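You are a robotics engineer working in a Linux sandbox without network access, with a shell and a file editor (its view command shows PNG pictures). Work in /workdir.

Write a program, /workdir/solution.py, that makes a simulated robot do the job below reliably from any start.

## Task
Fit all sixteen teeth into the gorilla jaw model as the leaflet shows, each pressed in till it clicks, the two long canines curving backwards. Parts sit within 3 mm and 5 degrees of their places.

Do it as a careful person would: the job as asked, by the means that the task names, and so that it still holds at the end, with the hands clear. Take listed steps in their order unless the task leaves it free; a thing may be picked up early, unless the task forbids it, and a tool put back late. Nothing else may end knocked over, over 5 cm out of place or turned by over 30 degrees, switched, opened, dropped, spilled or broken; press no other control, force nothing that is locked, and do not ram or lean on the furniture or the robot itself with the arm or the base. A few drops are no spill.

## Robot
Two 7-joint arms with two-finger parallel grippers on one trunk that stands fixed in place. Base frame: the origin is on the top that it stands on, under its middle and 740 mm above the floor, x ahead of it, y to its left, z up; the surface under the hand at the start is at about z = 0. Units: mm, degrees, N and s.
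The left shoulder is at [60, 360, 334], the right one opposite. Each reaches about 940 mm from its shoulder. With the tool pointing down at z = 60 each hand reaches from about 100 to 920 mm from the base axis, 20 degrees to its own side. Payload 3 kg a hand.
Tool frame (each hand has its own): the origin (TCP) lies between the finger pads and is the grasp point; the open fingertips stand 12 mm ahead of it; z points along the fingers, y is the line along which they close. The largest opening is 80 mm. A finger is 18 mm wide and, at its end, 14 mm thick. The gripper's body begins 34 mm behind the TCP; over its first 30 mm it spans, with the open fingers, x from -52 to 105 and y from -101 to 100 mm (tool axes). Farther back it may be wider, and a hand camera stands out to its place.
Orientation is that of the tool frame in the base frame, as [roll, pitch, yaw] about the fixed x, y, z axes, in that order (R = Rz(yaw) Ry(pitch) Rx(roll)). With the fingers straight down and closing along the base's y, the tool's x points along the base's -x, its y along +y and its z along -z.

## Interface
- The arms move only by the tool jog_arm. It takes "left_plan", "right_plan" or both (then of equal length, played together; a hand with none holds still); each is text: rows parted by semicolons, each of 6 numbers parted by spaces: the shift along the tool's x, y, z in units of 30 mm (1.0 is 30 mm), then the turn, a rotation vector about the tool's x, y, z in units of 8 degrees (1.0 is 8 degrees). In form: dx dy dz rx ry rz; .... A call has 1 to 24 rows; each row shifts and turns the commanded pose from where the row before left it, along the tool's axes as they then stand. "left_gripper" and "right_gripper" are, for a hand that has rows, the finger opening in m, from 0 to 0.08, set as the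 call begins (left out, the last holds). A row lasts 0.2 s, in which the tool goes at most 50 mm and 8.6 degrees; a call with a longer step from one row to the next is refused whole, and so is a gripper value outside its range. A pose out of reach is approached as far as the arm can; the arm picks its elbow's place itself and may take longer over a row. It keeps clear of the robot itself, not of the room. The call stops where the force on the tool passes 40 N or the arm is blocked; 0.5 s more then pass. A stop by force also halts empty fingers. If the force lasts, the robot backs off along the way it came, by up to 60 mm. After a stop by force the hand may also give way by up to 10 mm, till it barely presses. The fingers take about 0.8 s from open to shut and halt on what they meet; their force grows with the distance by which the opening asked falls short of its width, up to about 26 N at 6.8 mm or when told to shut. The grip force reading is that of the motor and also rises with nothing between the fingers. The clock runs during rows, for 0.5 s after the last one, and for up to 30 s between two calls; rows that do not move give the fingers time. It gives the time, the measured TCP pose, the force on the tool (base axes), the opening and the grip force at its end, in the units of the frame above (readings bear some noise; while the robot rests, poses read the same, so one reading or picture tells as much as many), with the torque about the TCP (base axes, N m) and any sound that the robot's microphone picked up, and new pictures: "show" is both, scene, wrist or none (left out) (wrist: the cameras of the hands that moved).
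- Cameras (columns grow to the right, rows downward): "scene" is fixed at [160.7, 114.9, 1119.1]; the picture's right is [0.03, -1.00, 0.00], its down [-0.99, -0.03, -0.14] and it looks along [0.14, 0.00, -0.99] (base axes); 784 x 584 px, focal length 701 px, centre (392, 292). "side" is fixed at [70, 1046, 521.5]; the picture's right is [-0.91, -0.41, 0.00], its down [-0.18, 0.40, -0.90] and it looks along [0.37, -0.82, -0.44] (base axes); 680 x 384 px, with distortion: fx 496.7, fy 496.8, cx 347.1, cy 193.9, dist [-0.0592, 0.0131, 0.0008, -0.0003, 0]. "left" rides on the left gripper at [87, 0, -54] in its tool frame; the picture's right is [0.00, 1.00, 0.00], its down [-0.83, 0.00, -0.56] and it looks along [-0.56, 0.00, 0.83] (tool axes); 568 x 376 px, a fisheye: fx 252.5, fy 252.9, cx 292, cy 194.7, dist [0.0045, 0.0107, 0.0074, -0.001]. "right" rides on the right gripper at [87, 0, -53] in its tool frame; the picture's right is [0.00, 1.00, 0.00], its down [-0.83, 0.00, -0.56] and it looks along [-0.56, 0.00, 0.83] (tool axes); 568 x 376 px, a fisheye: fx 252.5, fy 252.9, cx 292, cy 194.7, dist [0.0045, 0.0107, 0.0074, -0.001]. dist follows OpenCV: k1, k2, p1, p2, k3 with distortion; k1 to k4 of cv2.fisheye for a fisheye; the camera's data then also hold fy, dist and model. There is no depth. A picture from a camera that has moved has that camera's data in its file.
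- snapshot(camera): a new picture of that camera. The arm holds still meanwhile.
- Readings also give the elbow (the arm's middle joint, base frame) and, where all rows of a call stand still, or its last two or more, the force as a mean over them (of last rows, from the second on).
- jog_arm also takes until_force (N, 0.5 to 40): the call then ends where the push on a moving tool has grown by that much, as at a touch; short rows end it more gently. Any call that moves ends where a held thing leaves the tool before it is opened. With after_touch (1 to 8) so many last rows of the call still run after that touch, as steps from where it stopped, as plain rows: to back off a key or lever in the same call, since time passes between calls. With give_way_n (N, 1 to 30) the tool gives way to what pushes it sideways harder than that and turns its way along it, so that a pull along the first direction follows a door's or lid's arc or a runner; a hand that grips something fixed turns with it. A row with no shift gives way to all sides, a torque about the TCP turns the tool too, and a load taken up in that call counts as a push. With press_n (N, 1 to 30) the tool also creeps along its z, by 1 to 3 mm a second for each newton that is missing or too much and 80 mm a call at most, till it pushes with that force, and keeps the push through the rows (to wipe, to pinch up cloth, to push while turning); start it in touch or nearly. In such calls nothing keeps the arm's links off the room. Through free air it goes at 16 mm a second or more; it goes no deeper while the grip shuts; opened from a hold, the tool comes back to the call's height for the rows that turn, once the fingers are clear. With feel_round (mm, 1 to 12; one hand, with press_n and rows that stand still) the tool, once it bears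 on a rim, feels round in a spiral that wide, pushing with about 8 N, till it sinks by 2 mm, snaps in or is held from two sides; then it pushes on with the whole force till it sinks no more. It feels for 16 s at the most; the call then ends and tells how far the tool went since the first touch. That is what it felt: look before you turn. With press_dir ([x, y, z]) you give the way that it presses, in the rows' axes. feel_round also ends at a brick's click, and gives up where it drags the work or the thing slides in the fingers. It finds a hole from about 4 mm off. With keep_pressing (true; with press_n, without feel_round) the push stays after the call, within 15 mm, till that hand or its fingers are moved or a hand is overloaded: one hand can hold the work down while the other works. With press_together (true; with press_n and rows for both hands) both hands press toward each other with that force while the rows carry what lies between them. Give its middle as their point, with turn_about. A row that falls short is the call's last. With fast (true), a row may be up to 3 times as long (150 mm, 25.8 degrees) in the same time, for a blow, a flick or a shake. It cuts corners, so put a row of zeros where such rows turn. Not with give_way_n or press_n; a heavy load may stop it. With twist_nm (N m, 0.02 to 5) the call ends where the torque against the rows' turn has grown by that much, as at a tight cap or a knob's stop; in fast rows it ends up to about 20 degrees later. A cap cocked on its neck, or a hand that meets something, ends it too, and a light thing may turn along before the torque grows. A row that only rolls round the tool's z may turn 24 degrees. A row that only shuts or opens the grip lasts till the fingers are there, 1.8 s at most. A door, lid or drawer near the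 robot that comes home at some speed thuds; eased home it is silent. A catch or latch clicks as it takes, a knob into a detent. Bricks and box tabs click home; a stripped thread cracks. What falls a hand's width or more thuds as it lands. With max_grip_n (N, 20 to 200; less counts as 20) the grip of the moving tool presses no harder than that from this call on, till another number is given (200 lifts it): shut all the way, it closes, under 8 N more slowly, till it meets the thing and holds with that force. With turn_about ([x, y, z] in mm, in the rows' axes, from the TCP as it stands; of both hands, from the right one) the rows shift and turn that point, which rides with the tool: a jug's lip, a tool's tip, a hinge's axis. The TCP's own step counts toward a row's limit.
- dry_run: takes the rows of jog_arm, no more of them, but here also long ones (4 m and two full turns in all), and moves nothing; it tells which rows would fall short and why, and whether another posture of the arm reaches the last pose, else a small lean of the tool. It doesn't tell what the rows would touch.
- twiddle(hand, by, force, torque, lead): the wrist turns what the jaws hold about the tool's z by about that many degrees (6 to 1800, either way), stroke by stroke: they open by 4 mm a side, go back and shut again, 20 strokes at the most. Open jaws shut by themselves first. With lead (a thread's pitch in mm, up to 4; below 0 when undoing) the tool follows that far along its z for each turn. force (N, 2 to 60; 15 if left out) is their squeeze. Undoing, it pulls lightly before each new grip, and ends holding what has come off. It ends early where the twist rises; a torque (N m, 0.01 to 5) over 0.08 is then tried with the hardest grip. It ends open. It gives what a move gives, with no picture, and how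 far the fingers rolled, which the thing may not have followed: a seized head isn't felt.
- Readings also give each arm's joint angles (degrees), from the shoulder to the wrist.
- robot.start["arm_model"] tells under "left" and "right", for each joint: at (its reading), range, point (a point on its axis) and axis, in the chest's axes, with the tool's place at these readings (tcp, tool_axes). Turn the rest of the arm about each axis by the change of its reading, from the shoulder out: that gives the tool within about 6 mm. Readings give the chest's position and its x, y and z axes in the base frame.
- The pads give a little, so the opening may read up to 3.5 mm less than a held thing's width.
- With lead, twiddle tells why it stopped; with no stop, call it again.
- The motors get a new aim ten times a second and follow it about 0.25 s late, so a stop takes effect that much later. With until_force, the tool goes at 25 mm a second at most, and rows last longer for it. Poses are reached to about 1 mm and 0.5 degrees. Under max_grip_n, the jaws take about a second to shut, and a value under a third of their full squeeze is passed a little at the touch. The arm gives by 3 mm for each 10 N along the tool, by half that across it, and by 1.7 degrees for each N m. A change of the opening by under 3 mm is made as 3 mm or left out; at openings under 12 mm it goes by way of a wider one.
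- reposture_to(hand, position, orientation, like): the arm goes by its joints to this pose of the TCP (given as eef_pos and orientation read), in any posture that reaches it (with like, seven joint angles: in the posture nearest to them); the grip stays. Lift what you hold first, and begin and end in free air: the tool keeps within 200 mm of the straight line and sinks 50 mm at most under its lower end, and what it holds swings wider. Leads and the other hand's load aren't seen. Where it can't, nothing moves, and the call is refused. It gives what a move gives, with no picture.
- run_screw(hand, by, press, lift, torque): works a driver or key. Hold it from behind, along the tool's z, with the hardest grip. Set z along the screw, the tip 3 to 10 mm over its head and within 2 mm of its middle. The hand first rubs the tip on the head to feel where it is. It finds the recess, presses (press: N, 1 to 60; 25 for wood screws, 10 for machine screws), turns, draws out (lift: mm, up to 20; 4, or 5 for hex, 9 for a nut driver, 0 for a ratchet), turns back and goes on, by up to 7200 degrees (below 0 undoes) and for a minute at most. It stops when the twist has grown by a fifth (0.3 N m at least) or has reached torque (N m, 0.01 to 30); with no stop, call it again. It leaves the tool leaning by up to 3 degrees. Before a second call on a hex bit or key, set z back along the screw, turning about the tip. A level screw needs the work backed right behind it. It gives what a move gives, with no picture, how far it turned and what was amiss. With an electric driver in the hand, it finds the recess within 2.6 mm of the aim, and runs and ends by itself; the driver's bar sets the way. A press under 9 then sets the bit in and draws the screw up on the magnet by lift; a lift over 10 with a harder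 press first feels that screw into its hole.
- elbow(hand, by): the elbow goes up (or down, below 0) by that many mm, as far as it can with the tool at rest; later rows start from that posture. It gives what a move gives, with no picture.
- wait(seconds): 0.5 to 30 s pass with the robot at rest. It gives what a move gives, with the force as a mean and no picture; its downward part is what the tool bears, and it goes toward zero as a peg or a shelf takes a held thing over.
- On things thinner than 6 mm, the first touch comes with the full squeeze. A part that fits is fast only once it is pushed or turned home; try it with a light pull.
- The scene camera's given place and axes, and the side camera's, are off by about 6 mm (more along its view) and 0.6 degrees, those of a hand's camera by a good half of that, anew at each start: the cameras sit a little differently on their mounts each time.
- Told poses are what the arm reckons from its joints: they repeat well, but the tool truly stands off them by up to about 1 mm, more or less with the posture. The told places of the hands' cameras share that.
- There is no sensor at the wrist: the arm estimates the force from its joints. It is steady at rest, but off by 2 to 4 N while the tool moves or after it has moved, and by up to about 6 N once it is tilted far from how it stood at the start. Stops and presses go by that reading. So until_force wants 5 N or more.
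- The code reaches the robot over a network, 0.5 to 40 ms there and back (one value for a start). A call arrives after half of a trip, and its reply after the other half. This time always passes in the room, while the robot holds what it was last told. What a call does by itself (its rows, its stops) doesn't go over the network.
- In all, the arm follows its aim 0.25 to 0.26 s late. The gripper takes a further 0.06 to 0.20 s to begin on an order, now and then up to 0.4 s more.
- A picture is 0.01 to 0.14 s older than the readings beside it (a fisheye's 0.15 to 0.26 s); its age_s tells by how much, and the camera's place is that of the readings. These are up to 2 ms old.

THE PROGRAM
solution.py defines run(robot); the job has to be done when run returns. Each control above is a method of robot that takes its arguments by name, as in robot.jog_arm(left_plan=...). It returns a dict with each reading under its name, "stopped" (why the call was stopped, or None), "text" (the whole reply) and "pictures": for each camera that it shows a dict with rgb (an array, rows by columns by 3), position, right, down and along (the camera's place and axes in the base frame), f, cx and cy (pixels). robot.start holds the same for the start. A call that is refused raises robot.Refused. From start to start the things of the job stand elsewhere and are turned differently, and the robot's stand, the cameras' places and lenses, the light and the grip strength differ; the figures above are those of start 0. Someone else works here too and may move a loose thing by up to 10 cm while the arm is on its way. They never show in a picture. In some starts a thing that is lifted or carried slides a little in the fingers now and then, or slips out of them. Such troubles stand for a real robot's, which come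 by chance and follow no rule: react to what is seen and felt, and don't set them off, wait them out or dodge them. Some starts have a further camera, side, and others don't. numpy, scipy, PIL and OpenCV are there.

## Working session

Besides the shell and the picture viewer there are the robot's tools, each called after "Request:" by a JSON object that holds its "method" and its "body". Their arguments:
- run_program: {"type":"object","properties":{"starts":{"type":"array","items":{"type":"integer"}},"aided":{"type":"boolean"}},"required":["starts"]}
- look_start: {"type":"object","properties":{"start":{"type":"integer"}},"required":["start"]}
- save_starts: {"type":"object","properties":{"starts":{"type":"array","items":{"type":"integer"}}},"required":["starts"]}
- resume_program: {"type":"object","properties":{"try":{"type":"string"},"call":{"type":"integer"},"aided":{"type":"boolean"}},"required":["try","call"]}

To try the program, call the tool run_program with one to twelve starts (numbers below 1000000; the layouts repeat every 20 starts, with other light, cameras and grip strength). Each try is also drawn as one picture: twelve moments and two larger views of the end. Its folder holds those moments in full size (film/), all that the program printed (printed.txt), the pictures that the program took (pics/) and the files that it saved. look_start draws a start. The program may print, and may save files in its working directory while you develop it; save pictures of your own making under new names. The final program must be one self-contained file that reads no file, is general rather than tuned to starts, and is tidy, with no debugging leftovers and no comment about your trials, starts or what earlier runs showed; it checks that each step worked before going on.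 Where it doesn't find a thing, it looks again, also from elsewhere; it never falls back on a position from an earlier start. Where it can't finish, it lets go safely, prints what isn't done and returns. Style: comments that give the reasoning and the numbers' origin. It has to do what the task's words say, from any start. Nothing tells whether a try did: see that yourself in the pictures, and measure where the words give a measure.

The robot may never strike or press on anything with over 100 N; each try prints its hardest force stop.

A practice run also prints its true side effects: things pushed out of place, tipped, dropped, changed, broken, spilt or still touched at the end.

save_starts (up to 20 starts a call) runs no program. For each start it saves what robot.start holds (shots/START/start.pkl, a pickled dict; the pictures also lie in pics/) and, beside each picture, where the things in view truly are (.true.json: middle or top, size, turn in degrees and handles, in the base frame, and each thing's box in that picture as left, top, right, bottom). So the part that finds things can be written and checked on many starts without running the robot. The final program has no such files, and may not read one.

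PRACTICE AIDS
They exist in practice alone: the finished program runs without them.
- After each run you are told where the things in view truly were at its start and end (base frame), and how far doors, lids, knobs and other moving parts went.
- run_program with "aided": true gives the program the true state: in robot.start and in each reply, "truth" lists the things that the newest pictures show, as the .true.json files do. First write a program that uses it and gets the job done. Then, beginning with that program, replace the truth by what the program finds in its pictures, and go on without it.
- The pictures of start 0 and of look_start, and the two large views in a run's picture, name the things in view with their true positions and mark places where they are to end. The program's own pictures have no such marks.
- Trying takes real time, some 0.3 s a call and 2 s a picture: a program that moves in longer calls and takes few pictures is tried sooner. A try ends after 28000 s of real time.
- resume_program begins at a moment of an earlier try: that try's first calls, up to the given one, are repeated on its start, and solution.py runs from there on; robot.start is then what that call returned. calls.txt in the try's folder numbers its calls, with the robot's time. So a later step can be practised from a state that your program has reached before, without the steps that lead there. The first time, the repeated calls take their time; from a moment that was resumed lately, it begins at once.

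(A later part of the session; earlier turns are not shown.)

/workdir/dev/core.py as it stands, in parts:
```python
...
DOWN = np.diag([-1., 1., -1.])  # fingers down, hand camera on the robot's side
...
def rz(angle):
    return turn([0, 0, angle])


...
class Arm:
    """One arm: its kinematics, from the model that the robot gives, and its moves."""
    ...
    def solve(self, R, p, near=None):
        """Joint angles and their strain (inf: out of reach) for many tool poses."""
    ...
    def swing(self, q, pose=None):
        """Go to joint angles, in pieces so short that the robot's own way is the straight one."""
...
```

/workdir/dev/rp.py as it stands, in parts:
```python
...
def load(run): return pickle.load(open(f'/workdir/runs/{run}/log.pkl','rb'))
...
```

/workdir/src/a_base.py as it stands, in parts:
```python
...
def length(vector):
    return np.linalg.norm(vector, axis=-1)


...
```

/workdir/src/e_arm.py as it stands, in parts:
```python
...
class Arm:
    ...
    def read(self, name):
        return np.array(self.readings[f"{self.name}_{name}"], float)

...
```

```bash
cd /workdir && cat src/h_job.py; cat dev/dbg.py; cat dev/rp.py; cat dev/lg.py
```

```text
# ---------------------------------------------------------------- the job

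TOUCH = 10.  # N; the force reading is off by up to 6 N with nothing touched


class Job:
    def __init__(self, robot):
        self.robot, readings = robot, dict(robot.start)
        self.arms = [Arm(robot, name, readings) for name in ("left", "right")]
        self.world = self.planner = None
        self.lost = dict.fromkeys(ORDER, 0)  # teeth that even a search of the whole table didn't turn up
        self.hints = []  # where a tooth was last seen before it went missing

    # ------------------------------------------------------------ going about

    def rise(self, arm):
        R, p = arm.aim
        high = arm.above(R, p)
        if length((high - p)[:2]) > 1 and p[2] < TRAVEL - HOVER:  # straight out of its place first
            arm.move(R, p + HOVER * UP)
        if p[2] < TRAVEL - 1:
            self.checked(arm, arm.move(R, high))

    @staticmethod
    def checked(arm, reply):
        if reply["stopped"] or length(arm.pose()[1] - arm.aim[1]) > 4:
            raise Setback(f"the {arm.name} arm didn't get there: {reply['stopped']}")

    def travel(self, stop):
        """Up, and over to the place above a stop. The other arm waits aside."""
        for arm in sorted(self.arms, key=lambda arm: arm is stop.arm):
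            goal = stop if arm is stop.arm else arm.rest
            high = arm.above(goal.R, goal.p)
            if length(arm.aim[1] - high) > 3 or length(turn_of(arm.aim[0].T @ goal.R)) > 1:
                self.rise(arm)
                *detour, last = self.planner.route(arm, goal.q)
                for q in detour:
                    arm.swing(q)
                arm.swing(last, (goal.R, high))

    def hover(self, stop, height, gap=None):
        """Come to at least this height over a stop and take a picture."""
        self.travel(stop)
        boxes = stop.boxes() if gap is None else hand_boxes(0, gap)
        obstacles, p = self.world.obstacles(stop.tooth), stop.p + height * UP
        while p[2] < TRAVEL and hand_room(obstacles, boxes, stop.R, p) < 5:
            p = p + 10 * UP
        self.checked(stop.arm, stop.arm.move(stop.R, p, gap=gap, rest=3))  # rest: the picture is a little old
        return stop.arm.look()

    def look_at(self, point, arms, distance=250., azimuth=0., slope=85.):
        """A picture of a point, from as near this direction as an arm can go."""
        stops = [Stop(*looking(point, distance + back, azimuth + aside, slope - flatter),
                      abs(aside) / 15 + flatter / 8 + back / 20)
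                 for aside in range(-150, 181, 30) for flatter in (0, 15, 30) for back in (0, 60)]
        stop = self.planner.best([stop for stop in stops if stop.p[2] >= TRAVEL], arms)
        if stop is None:
            raise Setback("no arm can look there")
        return self.hover(stop, 0., 80.)

    # ------------------------------------------------------------ seeing

    def survey(self):
        """Find the fixtures in the scene picture, then everything more exactly with the hands."""
        for arm in self.arms:  # over the leaflet, which is 260 mm high, and aside
            self.checked(arm, arm.move(DOWN, np.r_[arm.aim[1][:2], 380.]))
        for arm in self.arms:
            p = PARK * (1, arm.side, 1)
            arm.swing(arm.solve(DOWN[None], p[None])[0][0], (DOWN, p))
        scene = View(self.robot.snapshot(camera="scene")["pictures"]["scene"])
        jaw = Jaw(*search(scene, Jaw, (400, 0), (280, 450), range(0, 360, 3), 4)[:2], Jaw.SOCKETS)
        racks = [Rack(*search(scene, Rack, (400, jaw.p[1] + arm.side * 330), (280, 260), range(0, 180, 3), 4)[:2], [])
                 for arm in self.arms]
        leaflet = Leaflet(*search(scene, Leaflet, (580, 0), (160, 450), range(-20, 21, 2), 5)[:2], [])
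        self.world = world = World(jaw, racks, leaflet)
        world.widen(scene)
        if "side" in self.robot.start["pictures"]:
            x, y, z = self.robot.start["pictures"]["side"]["position"]
            world.furniture = np.vstack([world.furniture, post(x, y, 50, z + 40)])
        self.planner = Planner(world, self.arms)
        for arm, rack in zip(self.arms, racks):
            self.survey_side(arm, rack)

    def survey_side(self, arm, rack):
        """Look at the jaw and a rack from all round; their rims also tell how the camera sits on the hand."""
        world, jaw = self.world, self.world.jaw
        views = [self.look_at(jaw.p + 50 * UP, [arm], 230, azimuth * arm.side, slope)
                 for azimuth, slope in ((0, 70), (-70, 60), (60, 80))]
        before = jaw.p
        jaw.yaw, jaw.p, _ = search(views[0], Jaw, jaw.p, (36, 36), jaw.yaw + np.arange(-4, 5), 1.5)
        arm.mount = adjust(views, [(jaw, jaw.holes)], world.solids, arm.mount)[0]
        if arm is self.arms[0]:  # the scene camera errs alike for all that it shows
            for fixture in (world.leaflet, *world.racks):
                fixture.p = fixture.p + (jaw.p - before) * (1, 1, 0)
        views.append(self.look_at(rack.p, [arm], 290))
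        rack.yaw, rack.p, _ = search(views[-1], Rack, rack.p, (36, 36), rack.yaw + np.arange(-4, 5), 1.5)
        adjust(views[-1:], [(rack, [])], world.solids)
        rack.holes = read_holes(views[-1], rack)
        # From over its corners, for a rack hides the teeth that lie against it.
        views += [self.look_at(rack.p + (x, y * arm.side, 0), [arm], 270)
                  for x, y in ((90, -130), (-70, -130), (-70, 130), (90, 130))]
        arm.mount, met = adjust(views, [(jaw, jaw.holes), (rack, rack.holes)], world.solids, arm.mount, 3., (3, 2, 2))
        if (met[:, 1] < .6 * met[:, 0]).any():
            raise Setback("the jaw or a rack isn't where it seemed to be")
        for view in views:
            world.take_in(view)

    def refresh(self, view, fixture, point):
        """Refit a fixture to the rims near a point. False where they don't show as they should."""
        holes = [hole for hole in self.world.empty(fixture)
                 if length(fixture.local(point)[:2] - (hole.x, hole.y)) < 80]
        before = fixture.yaw, fixture.p
        (seen, met), = adjust([view], [(fixture, holes)], self.world.solids, loose=2., reaches=(5, 4, 3, 2))[1]
        if seen < 8 or met < .55 * seen:
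            fixture.yaw, fixture.p = before
        return met >= .55 * seen

    def find_again(self, fixture, arm):
        """Look for a fixture that has been moved, by 10 cm at the most."""
        view = self.look_at(fixture.p + fixture.TOP * UP, [arm], 330)
        fixture.yaw, fixture.p, _ = search(view, type(fixture), fixture.p, (130, 130),
                                           fixture.yaw + np.arange(-40, 41, 2), 2)
        adjust([view], [(fixture, self.world.empty(fixture))], self.world.solids)
        self.world.take_in(view)

    def missing(self, kind):
        """How many teeth of a kind are neither fitted nor known to be anywhere."""
        return (sum(s.kind == kind and s not in self.world.fitted for s in self.world.jaw.holes)
                - sum(t.kind == kind and t.trust > .3 for t in self.world.teeth))

    def seek(self, azimuth=0.):
        """Look at all that is doubtful, where a tooth was lost, and then everywhere, till none is missing."""
        world, looked = self.world, []
        everywhere = list(grid([260, 420, 570], np.arange(-600, 601, 200), [0]))
        while any(self.missing(kind) > self.lost[kind] for kind in ORDER):
            doubtful = [t.middle for t in world.teeth if t.trust <= .3] + [s[:3] for s in world.strays]
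            here = (self.hints or [world.jaw.p])[-1]
            points = [(p, 200.) for p in sorted(doubtful, key=lambda p: length(p - here))] + [
                (p, 300.) for p in self.hints[::-1] + sorted(everywhere, key=lambda p: length(p - here))]
            points = [(p, d) for p, d in points if all(length((p - q)[:2]) > 30 or d < e for q, e in looked)]
            if not points:
                break
            looked.append(points[0])
            try:
                world.take_in(self.look_at(points[0][0], self.arms, points[0][1], azimuth))
            except Setback:
                continue
        self.hints, self.lost = [], {kind: max(self.missing(kind), 0) for kind in ORDER}

    def in_hand(self, view, arm, kind, hold):
        """The hold as the picture shows it; the tooth may have slid or turned between the pads."""
        R, p = arm.pose()
        guess, spread, best = hold.tooth(kind, R, p), (2, .5, 2, 3, 8, 3), (0, None)
        guesses = [guess]
        for wide in (False, True):
            if wide:
                guesses = [guess.turned(turn(roll * guess.R[:, 2]), guess.p).turned(turn(pitch * R[:, 1]), guess.middle)
                           .moved(np.eye(3), R @ (x, 0, z)) for x, z, pitch, roll in itertools.product(
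                               range(-12, 13, 4), range(-8, 17, 4), range(-45, 46, 15), (0, -40, 40))]
                guesses = sorted(guesses, key=lambda t: -Sketch(view, t).support(view.evidence)[0])[:8]
            for tooth in guesses:
                tooth, met = fit_tooth(view, tooth, spread, axes=R, reaches=(8, 6, 4, 3, 2))
                best = max(best, (met * Sketch(view, tooth).support(view.evidence)[1], tooth), key=lambda b: b[0])
            if best[0] > (.25 if wide else .55):
                tooth = best[1]
                return Hold(tooth.R.T @ R, (p - tooth.p) @ tooth.R, hold.width)
        raise Setback(f"the {kind} doesn't show in the hand")

    # ------------------------------------------------------------ taking and bringing

    @staticmethod
    def close_to(stop, old):
        return (stop.arm is old.arm and length((stop.p - old.p)[:2]) < 15
                and length(turn_of(stop.R.T @ old.R)) < 20)

    def approach(self, tooth, plan):
        """Bring a hand over a tooth. plan gives the possible stops, and is asked again after a close look."""
        world, stop = self.world, min(plan(tooth), key=self.planner.effort)
        for _ in range(3):
            arm, fixture = stop.arm, world.holder(tooth)[0]
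            view = self.hover(stop, HOVER, 80.)
            if fixture and not self.refresh(view, fixture, tooth.p):
                self.find_again(fixture, arm)
                raise Setback("a rack or the jaw has been moved")
            tooth.trust = 0.
            world.take_in(view)
            same = [t for t in world.teeth if length(t.middle - tooth.middle) < 20 and t.trust > .4]
            if not same or same[0].kind != tooth.kind:
                self.hints.append(tooth.middle)
                raise Setback(f"the {tooth.kind} isn't where it was")
            tooth, old = same[0], stop
            stop = min(plan(tooth), key=self.planner.effort, default=None)
            if stop is None:
                raise Setback(f"from close by, there is no room to take the {tooth.kind}")
            if self.close_to(stop, old):
                break
        else:
            raise Setback(f"the plan for the {tooth.kind} doesn't settle")
        tooth.failures += 1  # till it is shown otherwise
        self.checked(arm, arm.move(stop.R, np.r_[stop.p[:2], arm.aim[1][2]], gap=stop.gap, rest=4))
        return tooth, stop

    def take(self, tooth, plan):
        tooth, stop = self.approach(tooth, plan)
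        arm = stop.arm
        self.checked(arm, arm.move(stop.R, stop.p, until_force=TOUCH))
        width = arm.grip(0)
        self.world.teeth.remove(tooth)
        self.hints.append(tooth.middle)
        arm.loaded = True
        if not min(2 * tooth.shape.half.min(), stop.hold.width) - 5 < width < stop.hold.width + 3:
            arm.release(stop.gap)
            raise Setback(f"the fingers missed the {tooth.kind}")
        return tooth, stop

    def bring(self, tooth, take, targets):
        """Carry the held tooth over the best target and aim there from a picture; gives the stop to go down to."""
        arm, hold = take.arm, take.hold
        stop = self.planner.best(list(targets(hold)), [arm])
        for _ in range(3):
            if stop is None:
                raise Setback(f"the {tooth.kind} can't be brought anywhere as it is held")
            self.hints.append(stop.tooth.p)
            # With its tip 25 mm over the rim, the root doesn't hide the hole from the camera.
            old = stop
            view = self.hover(stop, 25 + tooth.shape.depth - stop.drop)
            if not arm.holding():
                raise Setback(f"the {tooth.kind} slipped out")
            hold = self.in_hand(view, arm, tooth.kind, hold)
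            held = hold.tooth(tooth.kind, *arm.pose())
            view.hand.append((held.R, held.p, np.array([[held.shape.vertices.min(0), held.shape.vertices.max(0)]]) * .9))
            if not self.refresh(view, stop.fixture, stop.tooth.p):
                self.find_again(stop.fixture, arm)
                old = replace(old, arm=None)
            stop = self.planner.best(list(targets(hold)), [arm])
            if stop and self.close_to(stop, old):
                self.checked(arm, arm.move(stop.R, np.r_[stop.p[:2], arm.aim[1][2]]))
                return stop
        raise Setback(f"the aim for the {tooth.kind} doesn't settle")

    def stand_up(self, tooth, plan, targets):
        """From lying to standing in a rack."""
        tooth, take = self.take(tooth, plan)
        stop = self.bring(tooth, take, targets)
        arm = stop.arm
        arm.move(stop.R, stop.p, until_force=TOUCH)
        if arm.pose()[1][2] > stop.p[2] + 4:
            raise Setback(f"the {tooth.kind}'s root didn't enter the rack")
        arm.release(stop.gap)
        self.world.teeth.append(replace(stop.tooth, trust=.5, failures=tooth.failures - 1))

    def fit(self, tooth, plan, targets):
        """From standing to its socket."""
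        tooth, take = self.take(tooth, plan)
        stop = self.bring(tooth, take, targets)
        arm, clicks = stop.arm, stop.arm.clicks
        arm.move(stop.R, stop.p + 3 * UP, until_force=TOUCH)
        # The arm is a spring of 3 mm for each 10 N, so steps of 2 mm raise the push by 7 N each.
        for _ in range(14):
            force = arm.read("contact_force")
            if arm.clicks > clicks or force[2] > 32 or not arm.holding():
                break
            arm.shift(-2 * UP, step=1.)
        clicked, depth = arm.clicks > clicks, arm.pose()[1][2] - stop.p[2]
        if not clicked and depth > 8:
            raise Setback(f"the {tooth.kind}'s root didn't enter its socket")
        arm.move(*arm.pose())  # take the push off before the fingers let go
        arm.release(stop.gap)
        if not clicked:
            self.world.teeth.append(replace(stop.tooth, trust=.5, failures=tooth.failures))
            raise Setback(f"the {tooth.kind} didn't click")
        self.world.fitted.append(stop.hole)
        self.hints = []

    def shift(self, tooth, plan, targets):
        """From a tight place to a clearing."""
        tooth, take = self.take(tooth, plan)
        stop = self.planner.best(list(targets(take.hold)), [take.arm])
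< truncated lines 279-282 >
...th.append(replace(stop.tooth, trust=.5, failures=tooth.failures))

    def drag(self, tooth, plan):
        """Out of a corner, under the fingertips: their rubber holds it better than the mat does."""
        tooth, stop = self.approach(tooth, plan)
        arm = stop.arm
        arm.move(stop.R, stop.p - 3 * UP, until_force=6.)
        arm.shift(stop.way, step=5., press_n=6.)
        self.world.teeth.remove(tooth)
        self.world.teeth.append(replace(tooth.moved(np.eye(3), stop.way), trust=0.))  # to be looked at
        self.hints.append(tooth.middle)

    def set_down(self, stop):
        arm = stop.arm
        self.hints.append(stop.p)
        self.travel(stop)
        self.checked(arm, arm.move(stop.R, stop.p + HOVER * UP))
        if not arm.holding():
            raise Setback("the tooth slipped out")
        arm.move(stop.R, stop.p, until_force=TOUCH)
        arm.release(stop.gap)

    # ------------------------------------------------------------ the whole

    def moves(self, kind):
        """Groups of moves that bring a tooth of this kind nearer its socket, the more direct ones first.

        A move is a tooth, what gives the stops to begin it with, and what carries it out.
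        """
        world, planner = self.world, self.planner

        def carry(tooth, finish, holds, targets):
            return tooth, lambda seen: planner.pairs(seen, holds, targets, self.arms), partial(finish, targets=targets)

        teeth = [tooth for tooth in world.teeth if tooth.kind == kind]
        yield [carry(tooth, self.fit, upright_holds, partial(planner.socket_stops, kind))
               for tooth in teeth if tooth.tilt < 30]
        seats = planner.seats(kind)
        yield [carry(tooth, self.stand_up, upright_holds if tooth.tilt < 30 else leaning_holds,
                     partial(rack_stops, seats)) for tooth in teeth if tooth.tilt < 135]
        # A tooth in a tight place is moved to a clearing; failing that, one that is in its way.
        neighbours = [other for other in world.teeth if other not in teeth
                      and any(length(other.middle - tooth.middle) < 60 for tooth in teeth)]
        for group in (teeth, neighbours):
            lying = sorted((tooth for tooth in group if tooth.tilt >= 30), key=lambda tooth: tooth.failures)
            for tooth in lying:
                yield [carry(tooth, self.shift, level_holds, partial(spot_stops, planner.spots(tooth)))]
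            yield [(tooth, planner.drags, self.drag) for tooth in lying]

    def advance(self, kind):
        """Make the best move for this kind. False where there is none."""
        for patience in (3, 7):  # a tooth that keeps failing waits till all else has been tried
            for group in self.moves(kind):
                options = [(stop.cost + tooth.failures, tooth, plan, move) for tooth, plan, move in group
                           if tooth.failures < patience for stop in plan(tooth)]
                if options:
                    _, tooth, plan, move = min(options, key=lambda option: option[0])
                    move(tooth, plan)
                    return True
        return False

    def let_go(self):
        """Put down whatever a hand still holds."""
        for arm in self.arms:
            if arm.holding():
                hold = Hold(np.eye(3), np.zeros(3), float(arm.read("finger_gap")))
                stop = self.planner.best([Stop(rz(yaw) @ DOWN, place + 15 * UP, cost, hold, 10.)
                                          for place, cost in self.planner.clearings(arm.aim[1])[:60:3]
                                          for yaw in range(0, 360, 90)], [arm])
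                if stop:
                    self.set_down(stop)
            elif arm.loaded:
                self.hints.append(arm.aim[1] * (1, 1, 0))
                self.rise(arm)
                arm.release(80.)

    def fit_all(self, kind):
        searches = 0
        for _ in range(60):
            if all(socket in self.world.fitted for socket in self.world.jaw.holes if socket.kind == kind):
                return
            try:
                self.let_go()
                self.seek(120. * searches)
                if not self.advance(kind):
                    searches += 1
                    if searches == 3:
                        return
                    self.lost[kind] = 0
                    for tooth in self.world.teeth:  # nothing can be done as things seem: look afresh
                        tooth.trust *= tooth.kind != kind
            except Setback as setback:
                print(f"Beginning anew: {setback}.")

    def run(self):
        self.survey()
        for kind in ORDER:
            self.fit_all(kind)
        self.let_go()
        for arm in self.arms:
            self.travel(arm.rest)
        undone = [socket.kind for socket in self.world.jaw.holes if socket not in self.world.fitted]
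        print(f"Not done: {', '.join(undone)}." if undone else "All sixteen teeth have clicked home.")


def run(robot):
    Job(robot).run()


# ---- DEBUG WRAPPER (development only)
import pickle, time, traceback, copy, io
np.set_printoptions(precision=1, suppress=True, linewidth=250)
STOP_AFTER = None
class _Done(Exception): pass
def run(robot):
    log = open('log.txt', 'w'); pics = []
    class Spy:
        Refused = robot.Refused; start = robot.start
        def __getattr__(s, name):
            def call(**kw):
                r = getattr(robot, name)(**kw); s.n += 1
                if name == 'snapshot':
                    cam = kw['camera']; tr = r.get('truth')
                    if tr is not None: s.truth = tr
                    w = job.world
                    pics.append(dict(cam=cam, n=s.n, pic=r['pictures'][cam], truth=tr, where=[f.name for f in traceback.extract_stack()[-7:-1]],
                        read={k: v for k, v in job.arms[0].readings.items() if k not in ('pictures', 'text', 'arm_model', 'truth')},
                        mount={a.name: a.mount.copy() for a in job.arms}, world=dump(w)))
                    say(f'   [{s.n}] pic {len(pics)-1} {cam}')
                else:
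                    h = 'left' if 'left_plan' in kw or kw.get('hand') == 'left' else 'right'
                    if r['stopped'] or r.get('heard') or s.verbose:
                        say(f"   [{s.n}] {name} {h} p={np.array(r[h+'_eef_pos'])} F={np.array(r[h+'_contact_force'])} gap={r[h+'_finger_gap']} heard={r.get('heard')} stop={r['stopped']}")
                return r
            return call
    def dump(w):
        if w is None: return None
        f = lambda x: (x.yaw, x.p.copy(), [(h.kind, h.x, h.y, h.yaw) for h in x.holes])
        return dict(jaw=f(w.jaw), racks=[f(r) for r in w.racks], leaflet=f(w.leaflet), fitted=[w.jaw.holes.index(h) for h in w.fitted],
                    teeth=[(t.kind, t.R, t.p, t.floor, t.trust, t.failures) for t in w.teeth], strays=list(w.strays), furniture=w.furniture, span=w.span)
    def say(*a): print(*a, file=log, flush=True)
    spy = Spy(); spy.__dict__.update(n=0, verbose=False, truth=None)
    job = Job(spy)
    def tstr(t): return f'{t.kind} mid={t.middle} tilt={t.tilt:.0f} head={bearing(t.R[:,2]):.0f} floor={t.floor} trust={t.trust:.2f} fail={t.failures}'
    def sstr(s): return f'{s.arm.name} p={s.p} lean={angle_between(-s.R[:,2],UP):.0f} slack={s.slack} w={s.hold.width:.1f} cost={s.cost:.1f} drop={s.drop:.1f}' + (f' hole=({s.hole.x:.0f},{s.hole.y:.0f})' if s.hole else '')
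    def err(t, fix=None):
        tr = [x for x in spy.truth or [] if 'tooth' in x['name']]
        if not tr: return ''
        V = t.shape.vertices; c = t.p + t.R @ ((V.max(0) + V.min(0)) / 2); x = min(tr, key=lambda x: length(c - x['centre']))
        return f" | err={c - x['centre']} true {x['name'][0]} tilt={x['tilt']}"
    def wrap(name, before=None, after=None, verbose=False):
        f = getattr(job, name)
        def g(*a, **k):
            if before: before(*a, **k)
            t0 = time.process_time()
            try: r = f(*a, **k)
            except Setback as e:
                if name in ('fit', 'stand_up', 'shift', 'drag', 'let_go', 'look_at'): say('!! SETBACK', name, e)
                raise
            finally:
                if name in ('fit', 'stand_up', 'shift', 'drag'): spy.verbose = False
            if after: after(r, *a, **k)
            return r
        setattr(job, name, g)
    for n in ('fit', 'stand_up', 'shift', 'drag'):
        wrap(n, lambda t, *a, n=n, **k: (setattr(spy, 'verbose', n == 'drag'), say(f"== {n} {tstr(t)} t={job.arms[0].readings['time_s']:.0f} cpu={time.process_time():.0f}")),
             lambda r, *a, **k: (_ for _ in ()).throw(_Done()) if STOP_AFTER and len(job.world.fitted) >= STOP_AFTER else None)
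    wrap('take', after=lambda r, *a: say('  took', tstr(r[0]), sstr(r[1]), 'gap', r[1].arm.read('finger_gap'), err(r[0])))
    def brought(r, *a): say('  bring', sstr(r)); spy.verbose = True
    wrap('bring', after=brought)
    def inh(r, view, arm, kind, hold):
        t = r.tooth(kind, *arm.pose()); g = hold.tooth(kind, *arm.pose()); R = arm.pose()[0]
        say('  in hand: shift', (t.middle - g.middle) @ R, 'turn', turn_of(t.R @ g.R.T) @ R, 'support %.2f' % Sketch(view, t).support(view.evidence)[1], err(t))
    wrap('in_hand', after=inh)
    st = {}
    wrap('refresh', lambda v, f, p: st.update(p=f.p, yaw=f.yaw), lambda r, v, f, p: say('  refresh', type(f).__name__, r, f.p - st['p'], '%.2f' % (f.yaw - st['yaw'])))
    def surveyed(r):
        w = job.world; say('survey: jaw', w.jaw.p, w.jaw.yaw, 'mounts', [a.mount for a in job.arms], 'holes', [''.join(h.kind[0].upper() if h.yaw else h.kind[0] for h in r.holes) for r in w.racks], 'strays', len(w.strays))
        for t in w.teeth: say('   ', tstr(t))
        if STOP_AFTER == 0: job.seek(); raise _Done()
    wrap('survey', after=surveyed); wrap('let_go'); wrap('look_at')
    try: job.run()
    except _Done: pass
    except Exception: traceback.print_exc(); say(traceback.format_exc())
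    finally:
        pickle.dump(dict(pics=pics, world=dump(job.world), start={k: v for k, v in robot.start.items() if k != 'pictures'}), open('log.pkl', 'wb'))
        print('calls', spy.n, 'pics', len(pics), 'fitted', len(job.world.fitted), 'cpu %.0f' % time.process_time())
import pickle,sys,time
exec(open('/workdir/dev/core.py').read())
sys.path.insert(0,'/workdir/dev'); import geo
np.set_printoptions(precision=1,suppress=True,linewidth=200)
def load(run): return pickle.load(open(f'/workdir/runs/{run}/log.pkl','rb'))
def mkworld(d):
    H=lambda hs:[Hole(*h) for h in hs]
    w=World(Jaw(d['jaw'][0],d['jaw'][1],Jaw.SOCKETS),[Rack(r[0],r[1],H(r[2])) for r in d['racks']],Leaflet(*d['leaflet'][:2],[]))
    w.fitted=[Jaw.SOCKETS[i] for i in d['fitted']]; w.teeth=[Tooth(*t) for t in d['teeth']]; w.strays=list(d['strays']); w.furniture=d['furniture']; w.span=d.get('span',[-460,690])
    return w
def restore(L,i,world=None):
    d=L['pics'][i]
    class Rb:
        start=L['start']; Refused=RuntimeError
        def snapshot(s,camera): return dict(pictures={camera:d['pic']})
    job=Job(Rb()); rd=job.arms[0].readings; rd.update(d['read'])
    for a in job.arms: a.aim=a.pose(); a.mount=d['mount'][a.name]
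    job.world=mkworld(world or d['world']) if d['world'] else None; job.planner=Planner(job.world,job.arms)
    arm=job.arms[d['cam']=='right']
    return job,arm,(arm.look() if d['cam']!='scene' else View(d['pic']))
def overlay(v,teeth,strays=(),sc=1.5,fixtures=()):
    im=np.clip(cv2.resize(v.rgb,None,fx=sc,fy=sc,interpolation=cv2.INTER_CUBIC),0,255)
    def dots(P,c):
        for u in (v.project(P)+.5)*sc-.5:
            if abs(u).max()<5000: cv2.circle(im,(int(round(u[0])),int(round(u[1]))),0,c,-1)
    for t in teeth:
        if not v.frames(t.p,-20) or v.sight(t.p)<.5: continue
        dots(Sketch(v,t).edges(2,[])[0],(255,0,255))
        u=v.project(t.middle)*sc; cv2.putText(im,t.kind[0],(int(u[0]),int(u[1])),0,.5,(0,0,0),1)
    for f in fixtures:
        for h in f.holes: dots(f.place(hole_border(f,h)[0]),(255,255,0))
        dots(f.place(border(0,0,f.HALF,f.BLOCKS[0,1,2],30,1)[0]),(255,255,0))
    for s in strays:
        u=v.project(s[:3])*sc; cv2.circle(im,(int(u[0]),int(u[1])),int(s[3]*v.sight(s[:3])*sc),(255,0,0),1)
    return im
def centre(t): V=t.shape.vertices; return t.p+t.R@((V.max(0)+V.min(0))/2)
def after(L,i): return L['pics'][i+1]['world'] if i+1<len(L['pics']) else L['world']
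def show(run,idx,out='/workdir/v/o.png',cols=2,sc=1.25,crop=None):
    L=load(run); ims=[]
    for i in idx:
        job,arm,v=restore(L,i,after(L,i)); w=job.world
        im=overlay(v,w.teeth,w.strays,sc,w.fixtures)
        if crop: im=im[int(crop[1]*sc):int(crop[3]*sc),int(crop[0]*sc):int(crop[2]*sc)].copy()
        cv2.putText(im,str(i),(5,15),0,.5,(255,255,0),1); ims.append(im)
    geo.save(out,geo.tile(ims,cols))
def why(job,stops,without):
    w,P=job.world,job.planner; ob=w.obstacles(without); out=[]
    rooms=np.array([hand_room(ob,s.boxes(),s.R,s.p) for s in stops]); st=[s for s,r in zip(stops,rooms) if r>=0]
    out.append(f'n={len(stops)} room={len(st)} (max {rooms.max(initial=-99):.1f})')
    for arm in job.arms if st else ():
        R,p=np.array([s.R for s in st]),np.array([s.p for s in st]); q,a=arm.solve(R,p); q2,b=arm.solve(R,arm.above(R,p),q)
        ok=np.isfinite(a); ok2=ok&np.isfinite(b); ok3=ok2&(a+b<14)
        tall=ob[ob[:,2]+ob[:,3]>45]
        lk=np.array([link_room(tall,np.array([x,y]))>0 for x,y in zip(arm.balls(q),arm.balls(q2))])&ok3
        pk=np.array([link_room(P.parked[arm],np.array([x,y]))>0 and hand_room(P.parked[arm],s.boxes(),s.R,arm.above(s.R,s.p))>0 for s,x,y in zip(st,arm.balls(q),arm.balls(q2))])&lk
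        out.append(f'{arm.name[0]}: ik {ok.sum()} high {ok2.sum()} strain {ok3.sum()} link {lk.sum()} park {pk.sum()}')
    return ' | '.join(out)
if __name__=='__main__':
    show(sys.argv[1],[int(a) for a in sys.argv[2].split(',')],cols=int(sys.argv[3]) if len(sys.argv)>3 else 2,sc=float(sys.argv[4]) if len(sys.argv)>4 else 1.25,crop=[int(a) for a in sys.argv[5].split(',')] if len(sys.argv)>5 else None)
import sys,re
# compact digest: one line per move
run=sys.argv[1]; lo=int(sys.argv[2]) if len(sys.argv)>2 else 0; hi=int(sys.argv[3]) if len(sys.argv)>3 else 999
blocks=[]; 
for l in open(f'/workdir/runs/{run}/log.txt'):
    if l.startswith('=='): blocks.append([l])
    elif blocks: blocks[-1].append(l)
last=None;n=0
for i,b in enumerate(blocks):
    m=re.match(r'== (\w+) (\w)\w+ mid=\[\s*(\S+)\s+(\S+)\s+(\S+?)\s*\] tilt=(\d+) head=(\S+)',b[0]); T=''.join(b)
    pics=re.findall(r'pic (\d+) (\w)',T); sb=re.findall(r'SETBACK \w+ (.*)',T)
    s=f"{m[1]} {m[2]} ({float(m[3]):.0f},{float(m[4]):.0f},{float(m[5]):.0f}) t{m[6]} h{m[7]}"+(' !! '+'; '.join(x[:60] for x in sb[:2]) if sb else '')
    if s==last: n+=1; continue
    if n and lo<=i<=hi: print('    x',n+1)
    n=0; last=s
    if lo<=i<=hi: print(i,s,('pics %s-%s%s'%(pics[0][0],pics[-1][0],pics[0][1])) if pics else '')
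```

```bash
cd /workdir && sed -n 276,284p src/h_job.py; python dev/lg.py 009_start0 | cut -c1-170 | head -80
```

```text
        """From a tight place to a clearing."""
        tooth, take = self.take(tooth, plan)
        stop = self.planner.best(list(targets(take.hold)), [take.arm])
        if stop is None:
            raise Setback(f"no clearing is in reach of the {tooth.kind}")
        self.set_down(stop)
        self.world.teeth.append(replace(stop.tooth, trust=.5, failures=tooth.failures))

    def drag(self, tooth, plan):
0 stand_up m (338,505,15) t69 h96 pics 17-18l
1 fit m (438,-143,34) t0 h0 pics 19-20r
2 stand_up m (538,42,14) t65 h-19 pics 21-22r
3 fit m (359,314,35) t0 h0 pics 23-24r
4 stand_up m (518,-123,13) t66 h163 pics 25-26l
5 fit m (375,-48,34) t0 h0 pics 27-28r
6 shift m (339,-185,14) t64 h45 pics 29-29l
7 shift m (303,423,15) t69 h-84 !! the right arm can't go there: it found no way there; nothing pics 30-48r
8 shift m (231,-58,13) t73 h41 pics 49-49l
9 shift m (200,-60,13) t73 h41 pics 50-50l
10 drag m (319,337,13) t75 h-114 !! the right arm can't go there: it found no way there; nothing 
    x 50
60 stand_up p (510,-204,10) t78 h-147 pics 51-52l
61 fit p (420,354,35) t0 h0 pics 53-54r
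62 stand_up p (514,269,11) t79 h46 pics 55-56l
63 fit p (420,354,34) t0 h0 pics 57-62r
64 stand_up p (282,-146,10) t80 h34 pics 63-64l
65 fit p (420,354,34) t0 h0 pics 65-66r
66 drag p (475,388,11) t78 h-86 !! the left arm didn't get there: None pics 67-68l
67 shift p (476,394,10) t78 h-87 !! from close by, there is no room to take the premolar pics 69-69l
68 drag p (476,394,10) t78 h-87 !! the left arm didn't get there: None pics 70-71l
69 stand_up p (489,413,12) t78 h-50 !! the premolar doesn't show in the hand pics 72-74l
70 stand_up p (260,-149,12) t79 h-179 pics 75-76r
71 fit p (438,-194,34) t0 h0 pics 77-78r
72 shift i (321,-29,7) t88 h-51 pics 79-79l
73 stand_up i (260,-150,7) t88 h-21 !! the incisor doesn't show in the hand pics 80-82l
74 stand_up i (560,-136,8) t86 h-89 !! the incisor doesn't show in the hand pics 83-85r
75 stand_up i (565,-120,8) t86 h1 pics 86-87r
76 fit i (381,-149,34) t0 h0 !! the incisor doesn't show in the hand pics 88-114r
77 shift i (467,367,8) t85 h178 pics 115-115l
78 stand_up i (560,480,8) t85 h88 !! the incisor doesn't show in the hand pics 116-118l
79 stand_up i (558,-140,8) t86 h-91 !! the incisor isn't where it was pics 119-119r
80 shift i (532,377,8) t95 h1 pics 120-120l
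81 stand_up i (560,480,8) t95 h91 pics 121-122l
82 fit i (409,305,34) t0 h0 !! the incisor doesn't show in the hand pics 123-150r
83 stand_up i (506,196,9) t91 h103 !! the incisor isn't where it was pics 151-151l
84 stand_up i (610,-156,8) t86 h-110 !! the incisor doesn't show in the hand pics 152-156r
85 stand_up i (561,-119,8) t86 h0 !! the incisor doesn't show in the hand pics 157-161l
86 stand_up i (252,-149,8) t86 h178 !! the incisor doesn't show in the hand pics 162-166r
87 stand_up i (568,-120,8) t86 h-2 !! the incisor doesn't show in the hand pics 167-171l
88 stand_up i (252,-150,8) t88 h180 !! the incisor doesn't show in the hand pics 172-176r
89 stand_up i (565,-119,8) t86 h-0 !! the incisor doesn't show in the hand pics 177-181l
90 stand_up i (256,-149,8) t86 h-179 !! the incisor doesn't show in the hand pics 182-186r
91 stand_up i (570,-119,8) t86 h0 !! the incisor doesn't show in the hand pics 187-191l
92 stand_up i (255,-150,8) t86 h-180 !! the incisor doesn't show in the hand pics 192-196r
93 stand_up i (570,-118,8) t87 h-1 !! the incisor's root didn't enter the rack pics 197-201l
94 stand_up i (254,-150,8) t87 h180 !! the incisor doesn't show in the hand pics 202-206r
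95 stand_up i (566,-118,8) t86 h1 !! the incisor's root didn't enter the rack pics 207-211l
96 stand_up i (255,-150,8) t88 h-180 !! the incisor doesn't show in the hand pics 212-216r
97 stand_up i (566,-118,8) t86 h1 !! the incisor's root didn't enter the rack pics 217-221l
98 stand_up i (257,-150,8) t87 h-179 !! the incisor doesn't show in the hand pics 222-226r
99 stand_up i (566,-118,8) t87 h-1 !! the incisor's root didn't enter the rack pics 227-231l
100 stand_up i (255,-150,8) t88 h180 !! the incisor doesn't show in the hand pics 232-236r
101 stand_up i (568,-119,8) t86 h-1 !! the incisor's root didn't enter the rack pics 237-241l
102 stand_up i (256,-150,8) t87 h179 !! the incisor doesn't show in the hand pics 242-246r
103 stand_up i (567,-119,8) t86 h0 !! the incisor's root didn't enter the rack pics 247-251l
104 stand_up i (252,-149,8) t88 h179 !! the incisor doesn't show in the hand pics 252-256r
105 stand_up i (566,-119,8) t86 h0 !! the incisor's root didn't enter the rack pics 257-261l
106 stand_up i (252,-149,8) t87 h179 !! the incisor doesn't show in the hand pics 262-266r
107 stand_up i (566,-119,8) t86 h-1 !! the incisor's root didn't enter the rack pics 267-271l
108 stand_up i (255,-150,8) t87 h-179 !! the incisor doesn't show in the hand pics 272-276r
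109 stand_up i (569,-117,8) t86 h2 !! the incisor doesn't show in the hand pics 277-281l
110 stand_up i (253,-149,8) t88 h179 !! the incisor doesn't show in the hand pics 282-286r
111 stand_up i (566,-119,8) t86 h-1 !! the incisor doesn't show in the hand pics 287-291l
112 stand_up i (253,-150,8) t88 h180 !! the incisor doesn't show in the hand pics 292-296r
113 stand_up i (569,-118,8) t86 h0 !! the incisor doesn't show in the hand pics 297-301l
114 stand_up i (252,-150,8) t86 h-177 !! the incisor doesn't show in the hand pics 302-306r
115 stand_up i (568,-118,8) t86 h0 pics 307-308l
116 fit i (382,-147,34) t0 h0 pics 309-311l
117 shift i (526,-17,8) t86 h-73 pics 312-312l
118 stand_up i (560,-120,8) t86 h-73 !! the incisor doesn't show in the hand pics 313-317r
119 stand_up i (555,-120,8) t86 h0 !! the incisor doesn't show in the hand pics 318-322l
120 stand_up i (255,-151,8) t88 h-180 !! the incisor doesn't show in the hand pics 323-327r
121 stand_up i (566,-120,8) t86 h0 !! the incisor doesn't show in the hand pics 328-332l
122 stand_up i (255,-150,8) t87 h-180 !! the incisor doesn't show in the hand pics 333-337r
123 stand_up i (564,-119,8) t86 h1 !! the incisor doesn't show in the hand pics 338-342l
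124 stand_up i (256,-150,8) t87 h-180 !! the incisor doesn't show in the hand pics 343-347r
125 stand_up i (568,-119,8) t86 h0 pics 348-349l
126 fit i (382,-147,34) t0 h0 !! the right arm can't go there: it found no way there; nothing; the left arm can't go there: it found no way there; nothing  pics 350-373l
127 stand_up i (497,200,8) t83 h80 !! the incisor isn't where it was; the right arm can't go there: it found no way there; nothing pics 374-395l
```

```bash
cd /workdir && python dev/rp.py 009_start0 73,81,84,117,89,124 3 2.2 190,110,400,330
```

```text
(no output)
```

View /workdir/v/o.png

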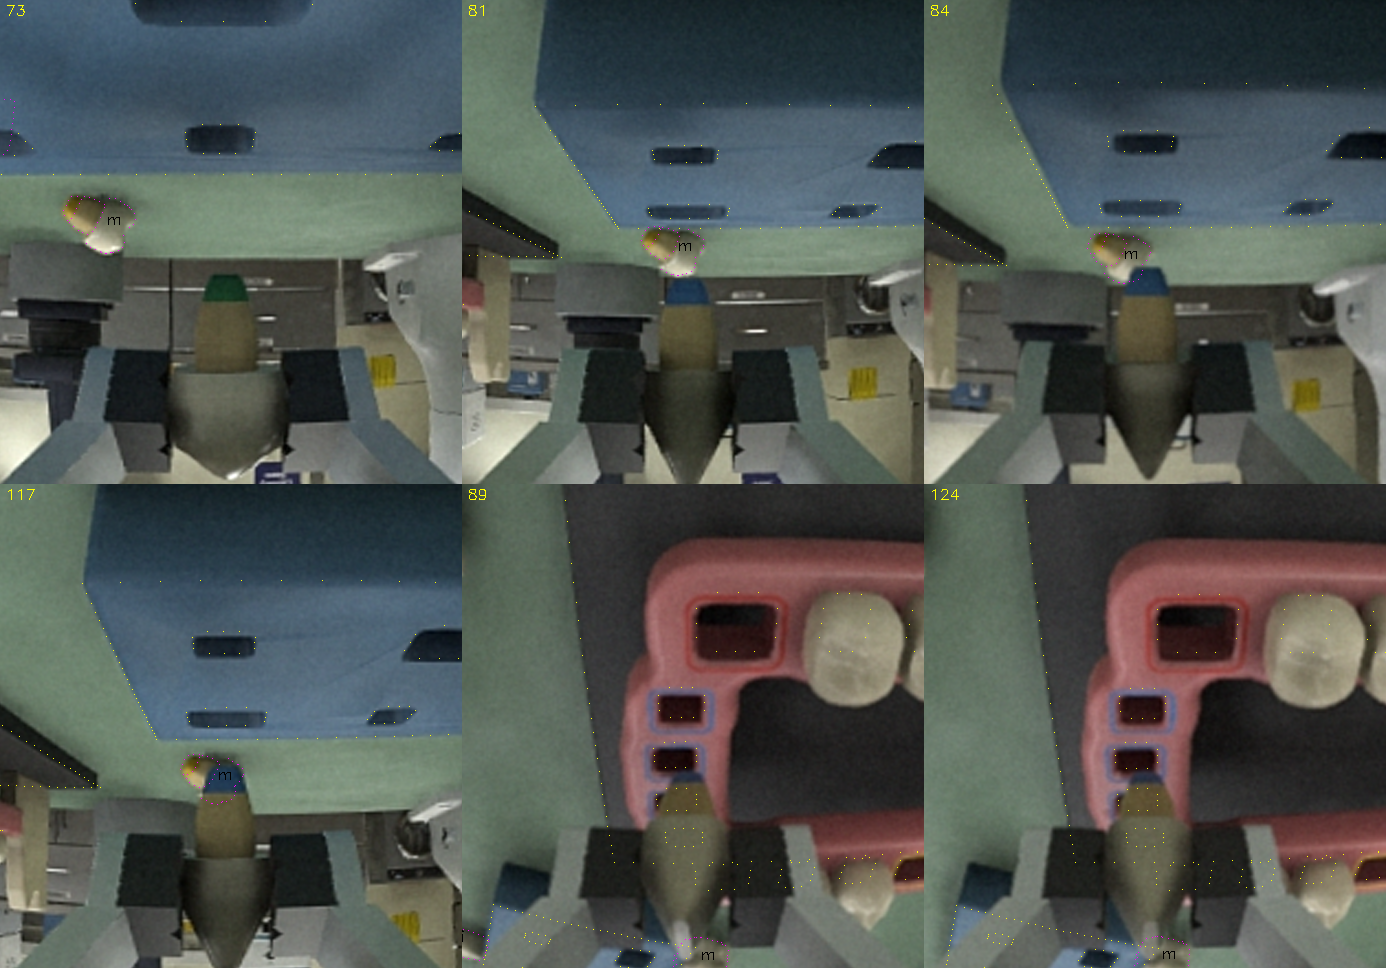

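```bash
cd /workdir && cat > dev/t_hand.py <<'E'
exec(open('/workdir/dev/rp.py').read().split("if __name__")[0])
np.set_printoptions(precision=2)
L=load('009_start0')
def feats(rgb):
    logs = np.log(cv2.GaussianBlur(rgb, (0, 0), .6) + 8)
    f = np.dstack([logs[..., 0] - logs[..., 1], logs[..., 2] - logs[..., 1], logs.mean(-1)])
    s = f[::4, ::4].reshape(-1, 3); s = s[(s[:, 0] < -.02) & (s[:, 1] < -.02) & (s[:, 2] > 3.7)]
    mat = np.median(s, 0)
    for _ in range(3): mat = np.median(s[np.argsort(length(s[:, :2] - mat[:2]))[:len(s) // 2]], 0)
    return f-mat,mat
for i,pts in ((73,[(292,242),(292,265),(292,285),(292,300),(275,295)]),(81,[(292,242),(292,265),(292,285),(292,305),(278,285)]),(84,[(291,238),(291,260),(291,285),(291,305),(278,285)]),(89,[(292,243),(292,252),(292,275),(292,295),(278,280)])):
    f,mat=feats(L['pics'][i]['pic']['rgb'].astype(np.float32))
    print(i,'mat',mat,*[f[y-1:y+2,x-1:x+2].mean((0,1)) for x,y in pts])
E
python dev/t_hand.py; grep -A6 "in hand" runs/009_start0/log.txt | grep "in hand" | cut -c1-150 | head -40
```

```text
73 mat [-0.13 -0.08  4.73] [-0.6  -0.34 -0.96] [ 0.18 -0.25 -0.29] [ 0.1  -0.06 -0.07] [ 0.1  -0.08 -0.19] [ 0.12 -0.06 -0.29]
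81 mat [-0.17 -0.16  4.76] [-0.36  0.49 -0.69] [ 0.23 -0.21 -0.41] [ 0.13 -0.04 -0.62] [ 0.12 -0.06 -0.73] [ 0.16 -0.09 -1.3 ]
84 mat [-0.16 -0.16  4.63] [-0.29  0.44 -0.52] [ 0.24 -0.21 -0.19] [ 0.16 -0.02 -0.29] [ 0.16 -0.07 -0.6 ] [ 0.17 -0.01 -0.87]
89 mat [-0.15 -0.16  4.64] [ 0.01  0.37 -0.59] [ 0.29 -0.25 -0.31] [ 0.16 -0.05 -0.05] [ 0.16 -0.05 -0.01] [ 0.16 -0.04 -0.39]
  in hand: shift [-0.3  1.4 -0.6] turn [ 0.9 -0.6  1.6] support 0.93  | err=[ 1.5 -0.1 -0.5] true m tilt=0
  in hand: shift [-1.1  1.7  0.1] turn [0.9 1.3 2.5] support 0.76  | err=[ 0.2 -0.5  0.3] true m tilt=1
  in hand: shift [-0.4  2.   1.7] turn [2.4 0.2 3. ] support 0.80  | err=[-1.9 -1.3 -0. ] true m tilt=1
  in hand: shift [-1.5  1.2  0.8] turn [-0.7 -0.3  2.1] support 0.74  | err=[-0.2 -0.7 -0.4] true m tilt=1
  in hand: shift [-1.   0.2 -0.3] turn [0.7 2.  0.3] support 0.74  | err=[-0.2  0.1 -0.3] true m tilt=1
  in hand: shift [-2.2  1.1 -0.1] turn [-0.4  1.   0.3] support 0.78  | err=[-0.5 -1.1 -0.7] true m tilt=1
  in hand: shift [-1.9  0.4 -0.8] turn [0.8 1.6 0.6] support 0.41  | err=[-0.7 -0.3 -0.5] true p tilt=1
  in hand: shift [-1.9  1.6  0.4] turn [0.4 0.9 0.4] support 0.87  | err=[-1.6 -1.1 -1.5] true p tilt=0
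  in hand: shift [-0.5  0.5  0.4] turn [1.1 0.7 0.7] support 0.53  | err=[-0.1  0.4 -0.4] true p tilt=5
  in hand: shift [-1.6  1.7  1.4] turn [ 0.4  0.6 -0.1] support 0.82  | err=[-1.3 -1.6 -1.1] true p tilt=0
  in hand: shift [-0.2  0.2  0.7] turn [ 1.1 -0.   0.6] support 0.55  | err=[-1.4  0.3 -0.1] true p tilt=5
  in hand: shift [-2.2  1.3  0.1] turn [0.1 1.1 0.1] support 0.87  | err=[-1.3 -0.6 -0.8] true p tilt=0
  in hand: shift [-0.4  1.5  0.5] turn [1.6 0.7 2.4] support 0.72  | err=[-0.5 -1.3 -0.5] true p tilt=2
  in hand: shift [-2.   1.4  1.1] turn [0.3 0.4 0.9] support 0.81  | err=[-1.2 -0.7 -0.4] true p tilt=0
  in hand: shift [-1.5  1.4  1.3] turn [ 2.4 -3.5  1.7] support 0.36  | err=[-1.9 -1.6  0.3] true i tilt=13
  in hand: shift [-1.3  0.2  0.9] turn [-0.1 -2.8  2.9] support 0.28  | err=[-2.3  0.9 -0.3] true i tilt=7
  in hand: shift [-2.6  0.3  2.2] turn [ 1.1 -3.9  2.2] support 0.37  | err=[-3.3 -0.1 -0.1] true i tilt=13
  in hand: shift [-3.1  0.1  2.5] turn [ 2.4 -4.6  3.2] support 0.38  | err=[-3.8 -0.4  0.1] true i tilt=12
  in hand: shift [-3.2  0.   2.5] turn [ 1.9 -5.   2.9] support 0.36  | err=[-3.6  0.6 -0. ] true i tilt=12
  in hand: shift [-2.5  0.3  2.1] turn [ 2.9 -4.4  3.9] support 0.41  | err=[-3.1 -0.3  0.5] true i tilt=13
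  in hand: shift [-2.9  0.2  2.5] turn [ 0.7 -4.4  2.4] support 0.42  | err=[-4.1  0.5 -0.4] true i tilt=13
  in hand: shift [-2.6  0.1  2. ] turn [ 1.1 -3.4  2.2] support 0.41  | err=[-3.5  0.1  0.3] true i tilt=13
  in hand: shift [-3.9  0.1  2.7] turn [ 2.  -5.8  3.6] support 0.36  | err=[-4.1 -0.2  0.5] true i tilt=12
  in hand: shift [-2.3  0.3  2.5] turn [ 2.2 -5.   2.6] support 0.39  | err=[-2.8  0.4  0.1] true i tilt=12
  in hand: shift [-1.3  0.3  0.9] turn [ 1.4 -2.9  2.5] support 0.42  | err=[-2.1 -0.4 -0.2] true i tilt=13
  in hand: shift [-2.6  0.9  1.3] turn [-0.   1.2 -0.2] support 0.63  | err=[ 1.4 -1.2 -2.8] true i tilt=0
  in hand: shift [0.1 0.5 0.9] turn [ 1.2 -2.4  1.4] support 0.37  | err=[177.  -97.2  59.6] true m tilt=66
  in hand: shift [-0.7  1.1 -0. ] turn [ 0.4  0.3 -0.2] support 0.60  | err=[ 1.6 17.5 40.3] true i tilt=0
  in hand: shift [ 0.4  0.1 -0.9] turn [-0.5  1.6  0.6] support 0.52  | err=[ 1.2  1.  -0.5] true c tilt=7
  in hand: shift [-5.4  1.   5.3] turn [-1.   2.2  2.1] support 0.82  | err=[-3.2 -0.7 -3. ] true c tilt=1
  in hand: shift [-2.   0.2 -1.2] turn [ 1.  -1.2  1.8] support 0.49  | err=[ 0.   0.5 -0.4] true c tilt=7
  in hand: shift [ 0.3  1.9 -0.5] turn [0.8 0.4 2.3] support 0.86  | err=[ 2.1 -0.7  3.2] true c tilt=1
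```

```bash
cd /workdir && awk '/^== /{n++} n==8||n==11' runs/009_start0/log.txt | grep -v "pic " | cut -c1-220 | head -30; grep -n "no way" runs/009_start0/calls.txt | head -5 | cut -c1-400; sed -n 255,266p runs/009_start0/calls.txt | cut -c1-260
```

```text
== shift molar mid=[302.7 422.6  14.8] tilt=69 head=-84 floor=0.0 trust=1.47 fail=0 t=316 cpu=30
  took molar mid=[302.6 424.7  14.9] tilt=69 head=-84 floor=0.0 trust=1.57 fail=1 right p=[302.7 424.6  22.8] lean=30 slack=5.5 w=27.8 cost=2.5 drop=0.0 gap 26.4  | err=[-0.   0.4  0.7] true m tilt=70
!! SETBACK shift the right arm can't go there: it found no way there; nothing moved
   [264] jog_arm right p=[ 593.7 -199.8  210.4] F=[ 1.8 -0.5 -0.6] gap=80.0 heard=thud stop=None
== drag molar mid=[319.1 337.1  13.4] tilt=75 head=-114 floor=0.0 trust=0.82 fail=0 t=514 cpu=75
   [307] jog_arm left p=[199.6 -59.5 145.4] F=[-0.4 -0.4  0.2] gap=38.4 heard=None stop=None
   [308] reposture_to left p=[482.4 244.8 239.5] F=[-0.4  1.3  0.2] gap=38.4 heard=None stop=None
   [309] reposture_to left p=[379.9 619.8 330.4] F=[-2.  -0.6 -0.7] gap=38.4 heard=None stop=None
   [310] reposture_to right p=[ 600.9 -388.7  316.6] F=[2.  0.1 0.4] gap=80.0 heard=None stop=None
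   [311] reposture_to right p=[609.4   0.5 251.9] F=[ 1.7 -0.4  1.4] gap=80.0 heard=None stop=None
!! SETBACK drag the right arm can't go there: it found no way there; nothing moved
255 400.7 s jog_arm
256 400.7 s snapshot
257 402.5 s reposture_to
258 403.8 s jog_arm
259 403.8 s snapshot
260 406.8 s reposture_to
261 409.4 s reposture_to
262 411.6 s reposture_to
263 413.1 s reposture_to
264 415.8 s jog_arm
265 415.8 s snapshot
266 417.3 s reposture_to
```

```bash
cd /workdir && cat dev/core.py > solution.py && cat >> solution.py <<'E'

def run(robot):
    np.set_printoptions(precision=0, suppress=True, linewidth=200)
    rd = dict(robot.start)
    L, A = [Arm(robot, n, rd) for n in ("left", "right")]
    print('left', L.read('joint angles'), L.read('elbow'))
    def go(arm, R, p):
        q, s = arm.solve(R[None], p[None])
        if not np.isfinite(s[0]): return 'noik'
        try: arm.swing(q[0], (R, p)); return 'ok'
        except Setback as e: return 'REF' + str(e)[-25:-14] + str(q[0])
    for park in ((380, 620, 330), (250, 800, 330)):
        print('park', park, go(L, DOWN, np.array(park, float)), L.read('elbow'))
        for p in ((450, 300, 145), (380, 330, 145), (319, 337, 145), (250, 250, 145), (300, 420, 145)):
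            out = []
            for yaw in (70, 160):
                go(A, rz(70) @ DOWN, np.array([550., 100, 230]))
                out.append(go(A, rz(yaw) @ DOWN, np.array(p, float)))
            print(p, out, A.read('elbow'))
        go(A, rz(70) @ DOWN, np.array([550., 100, 230]))
E
```

```text
(no output)
```

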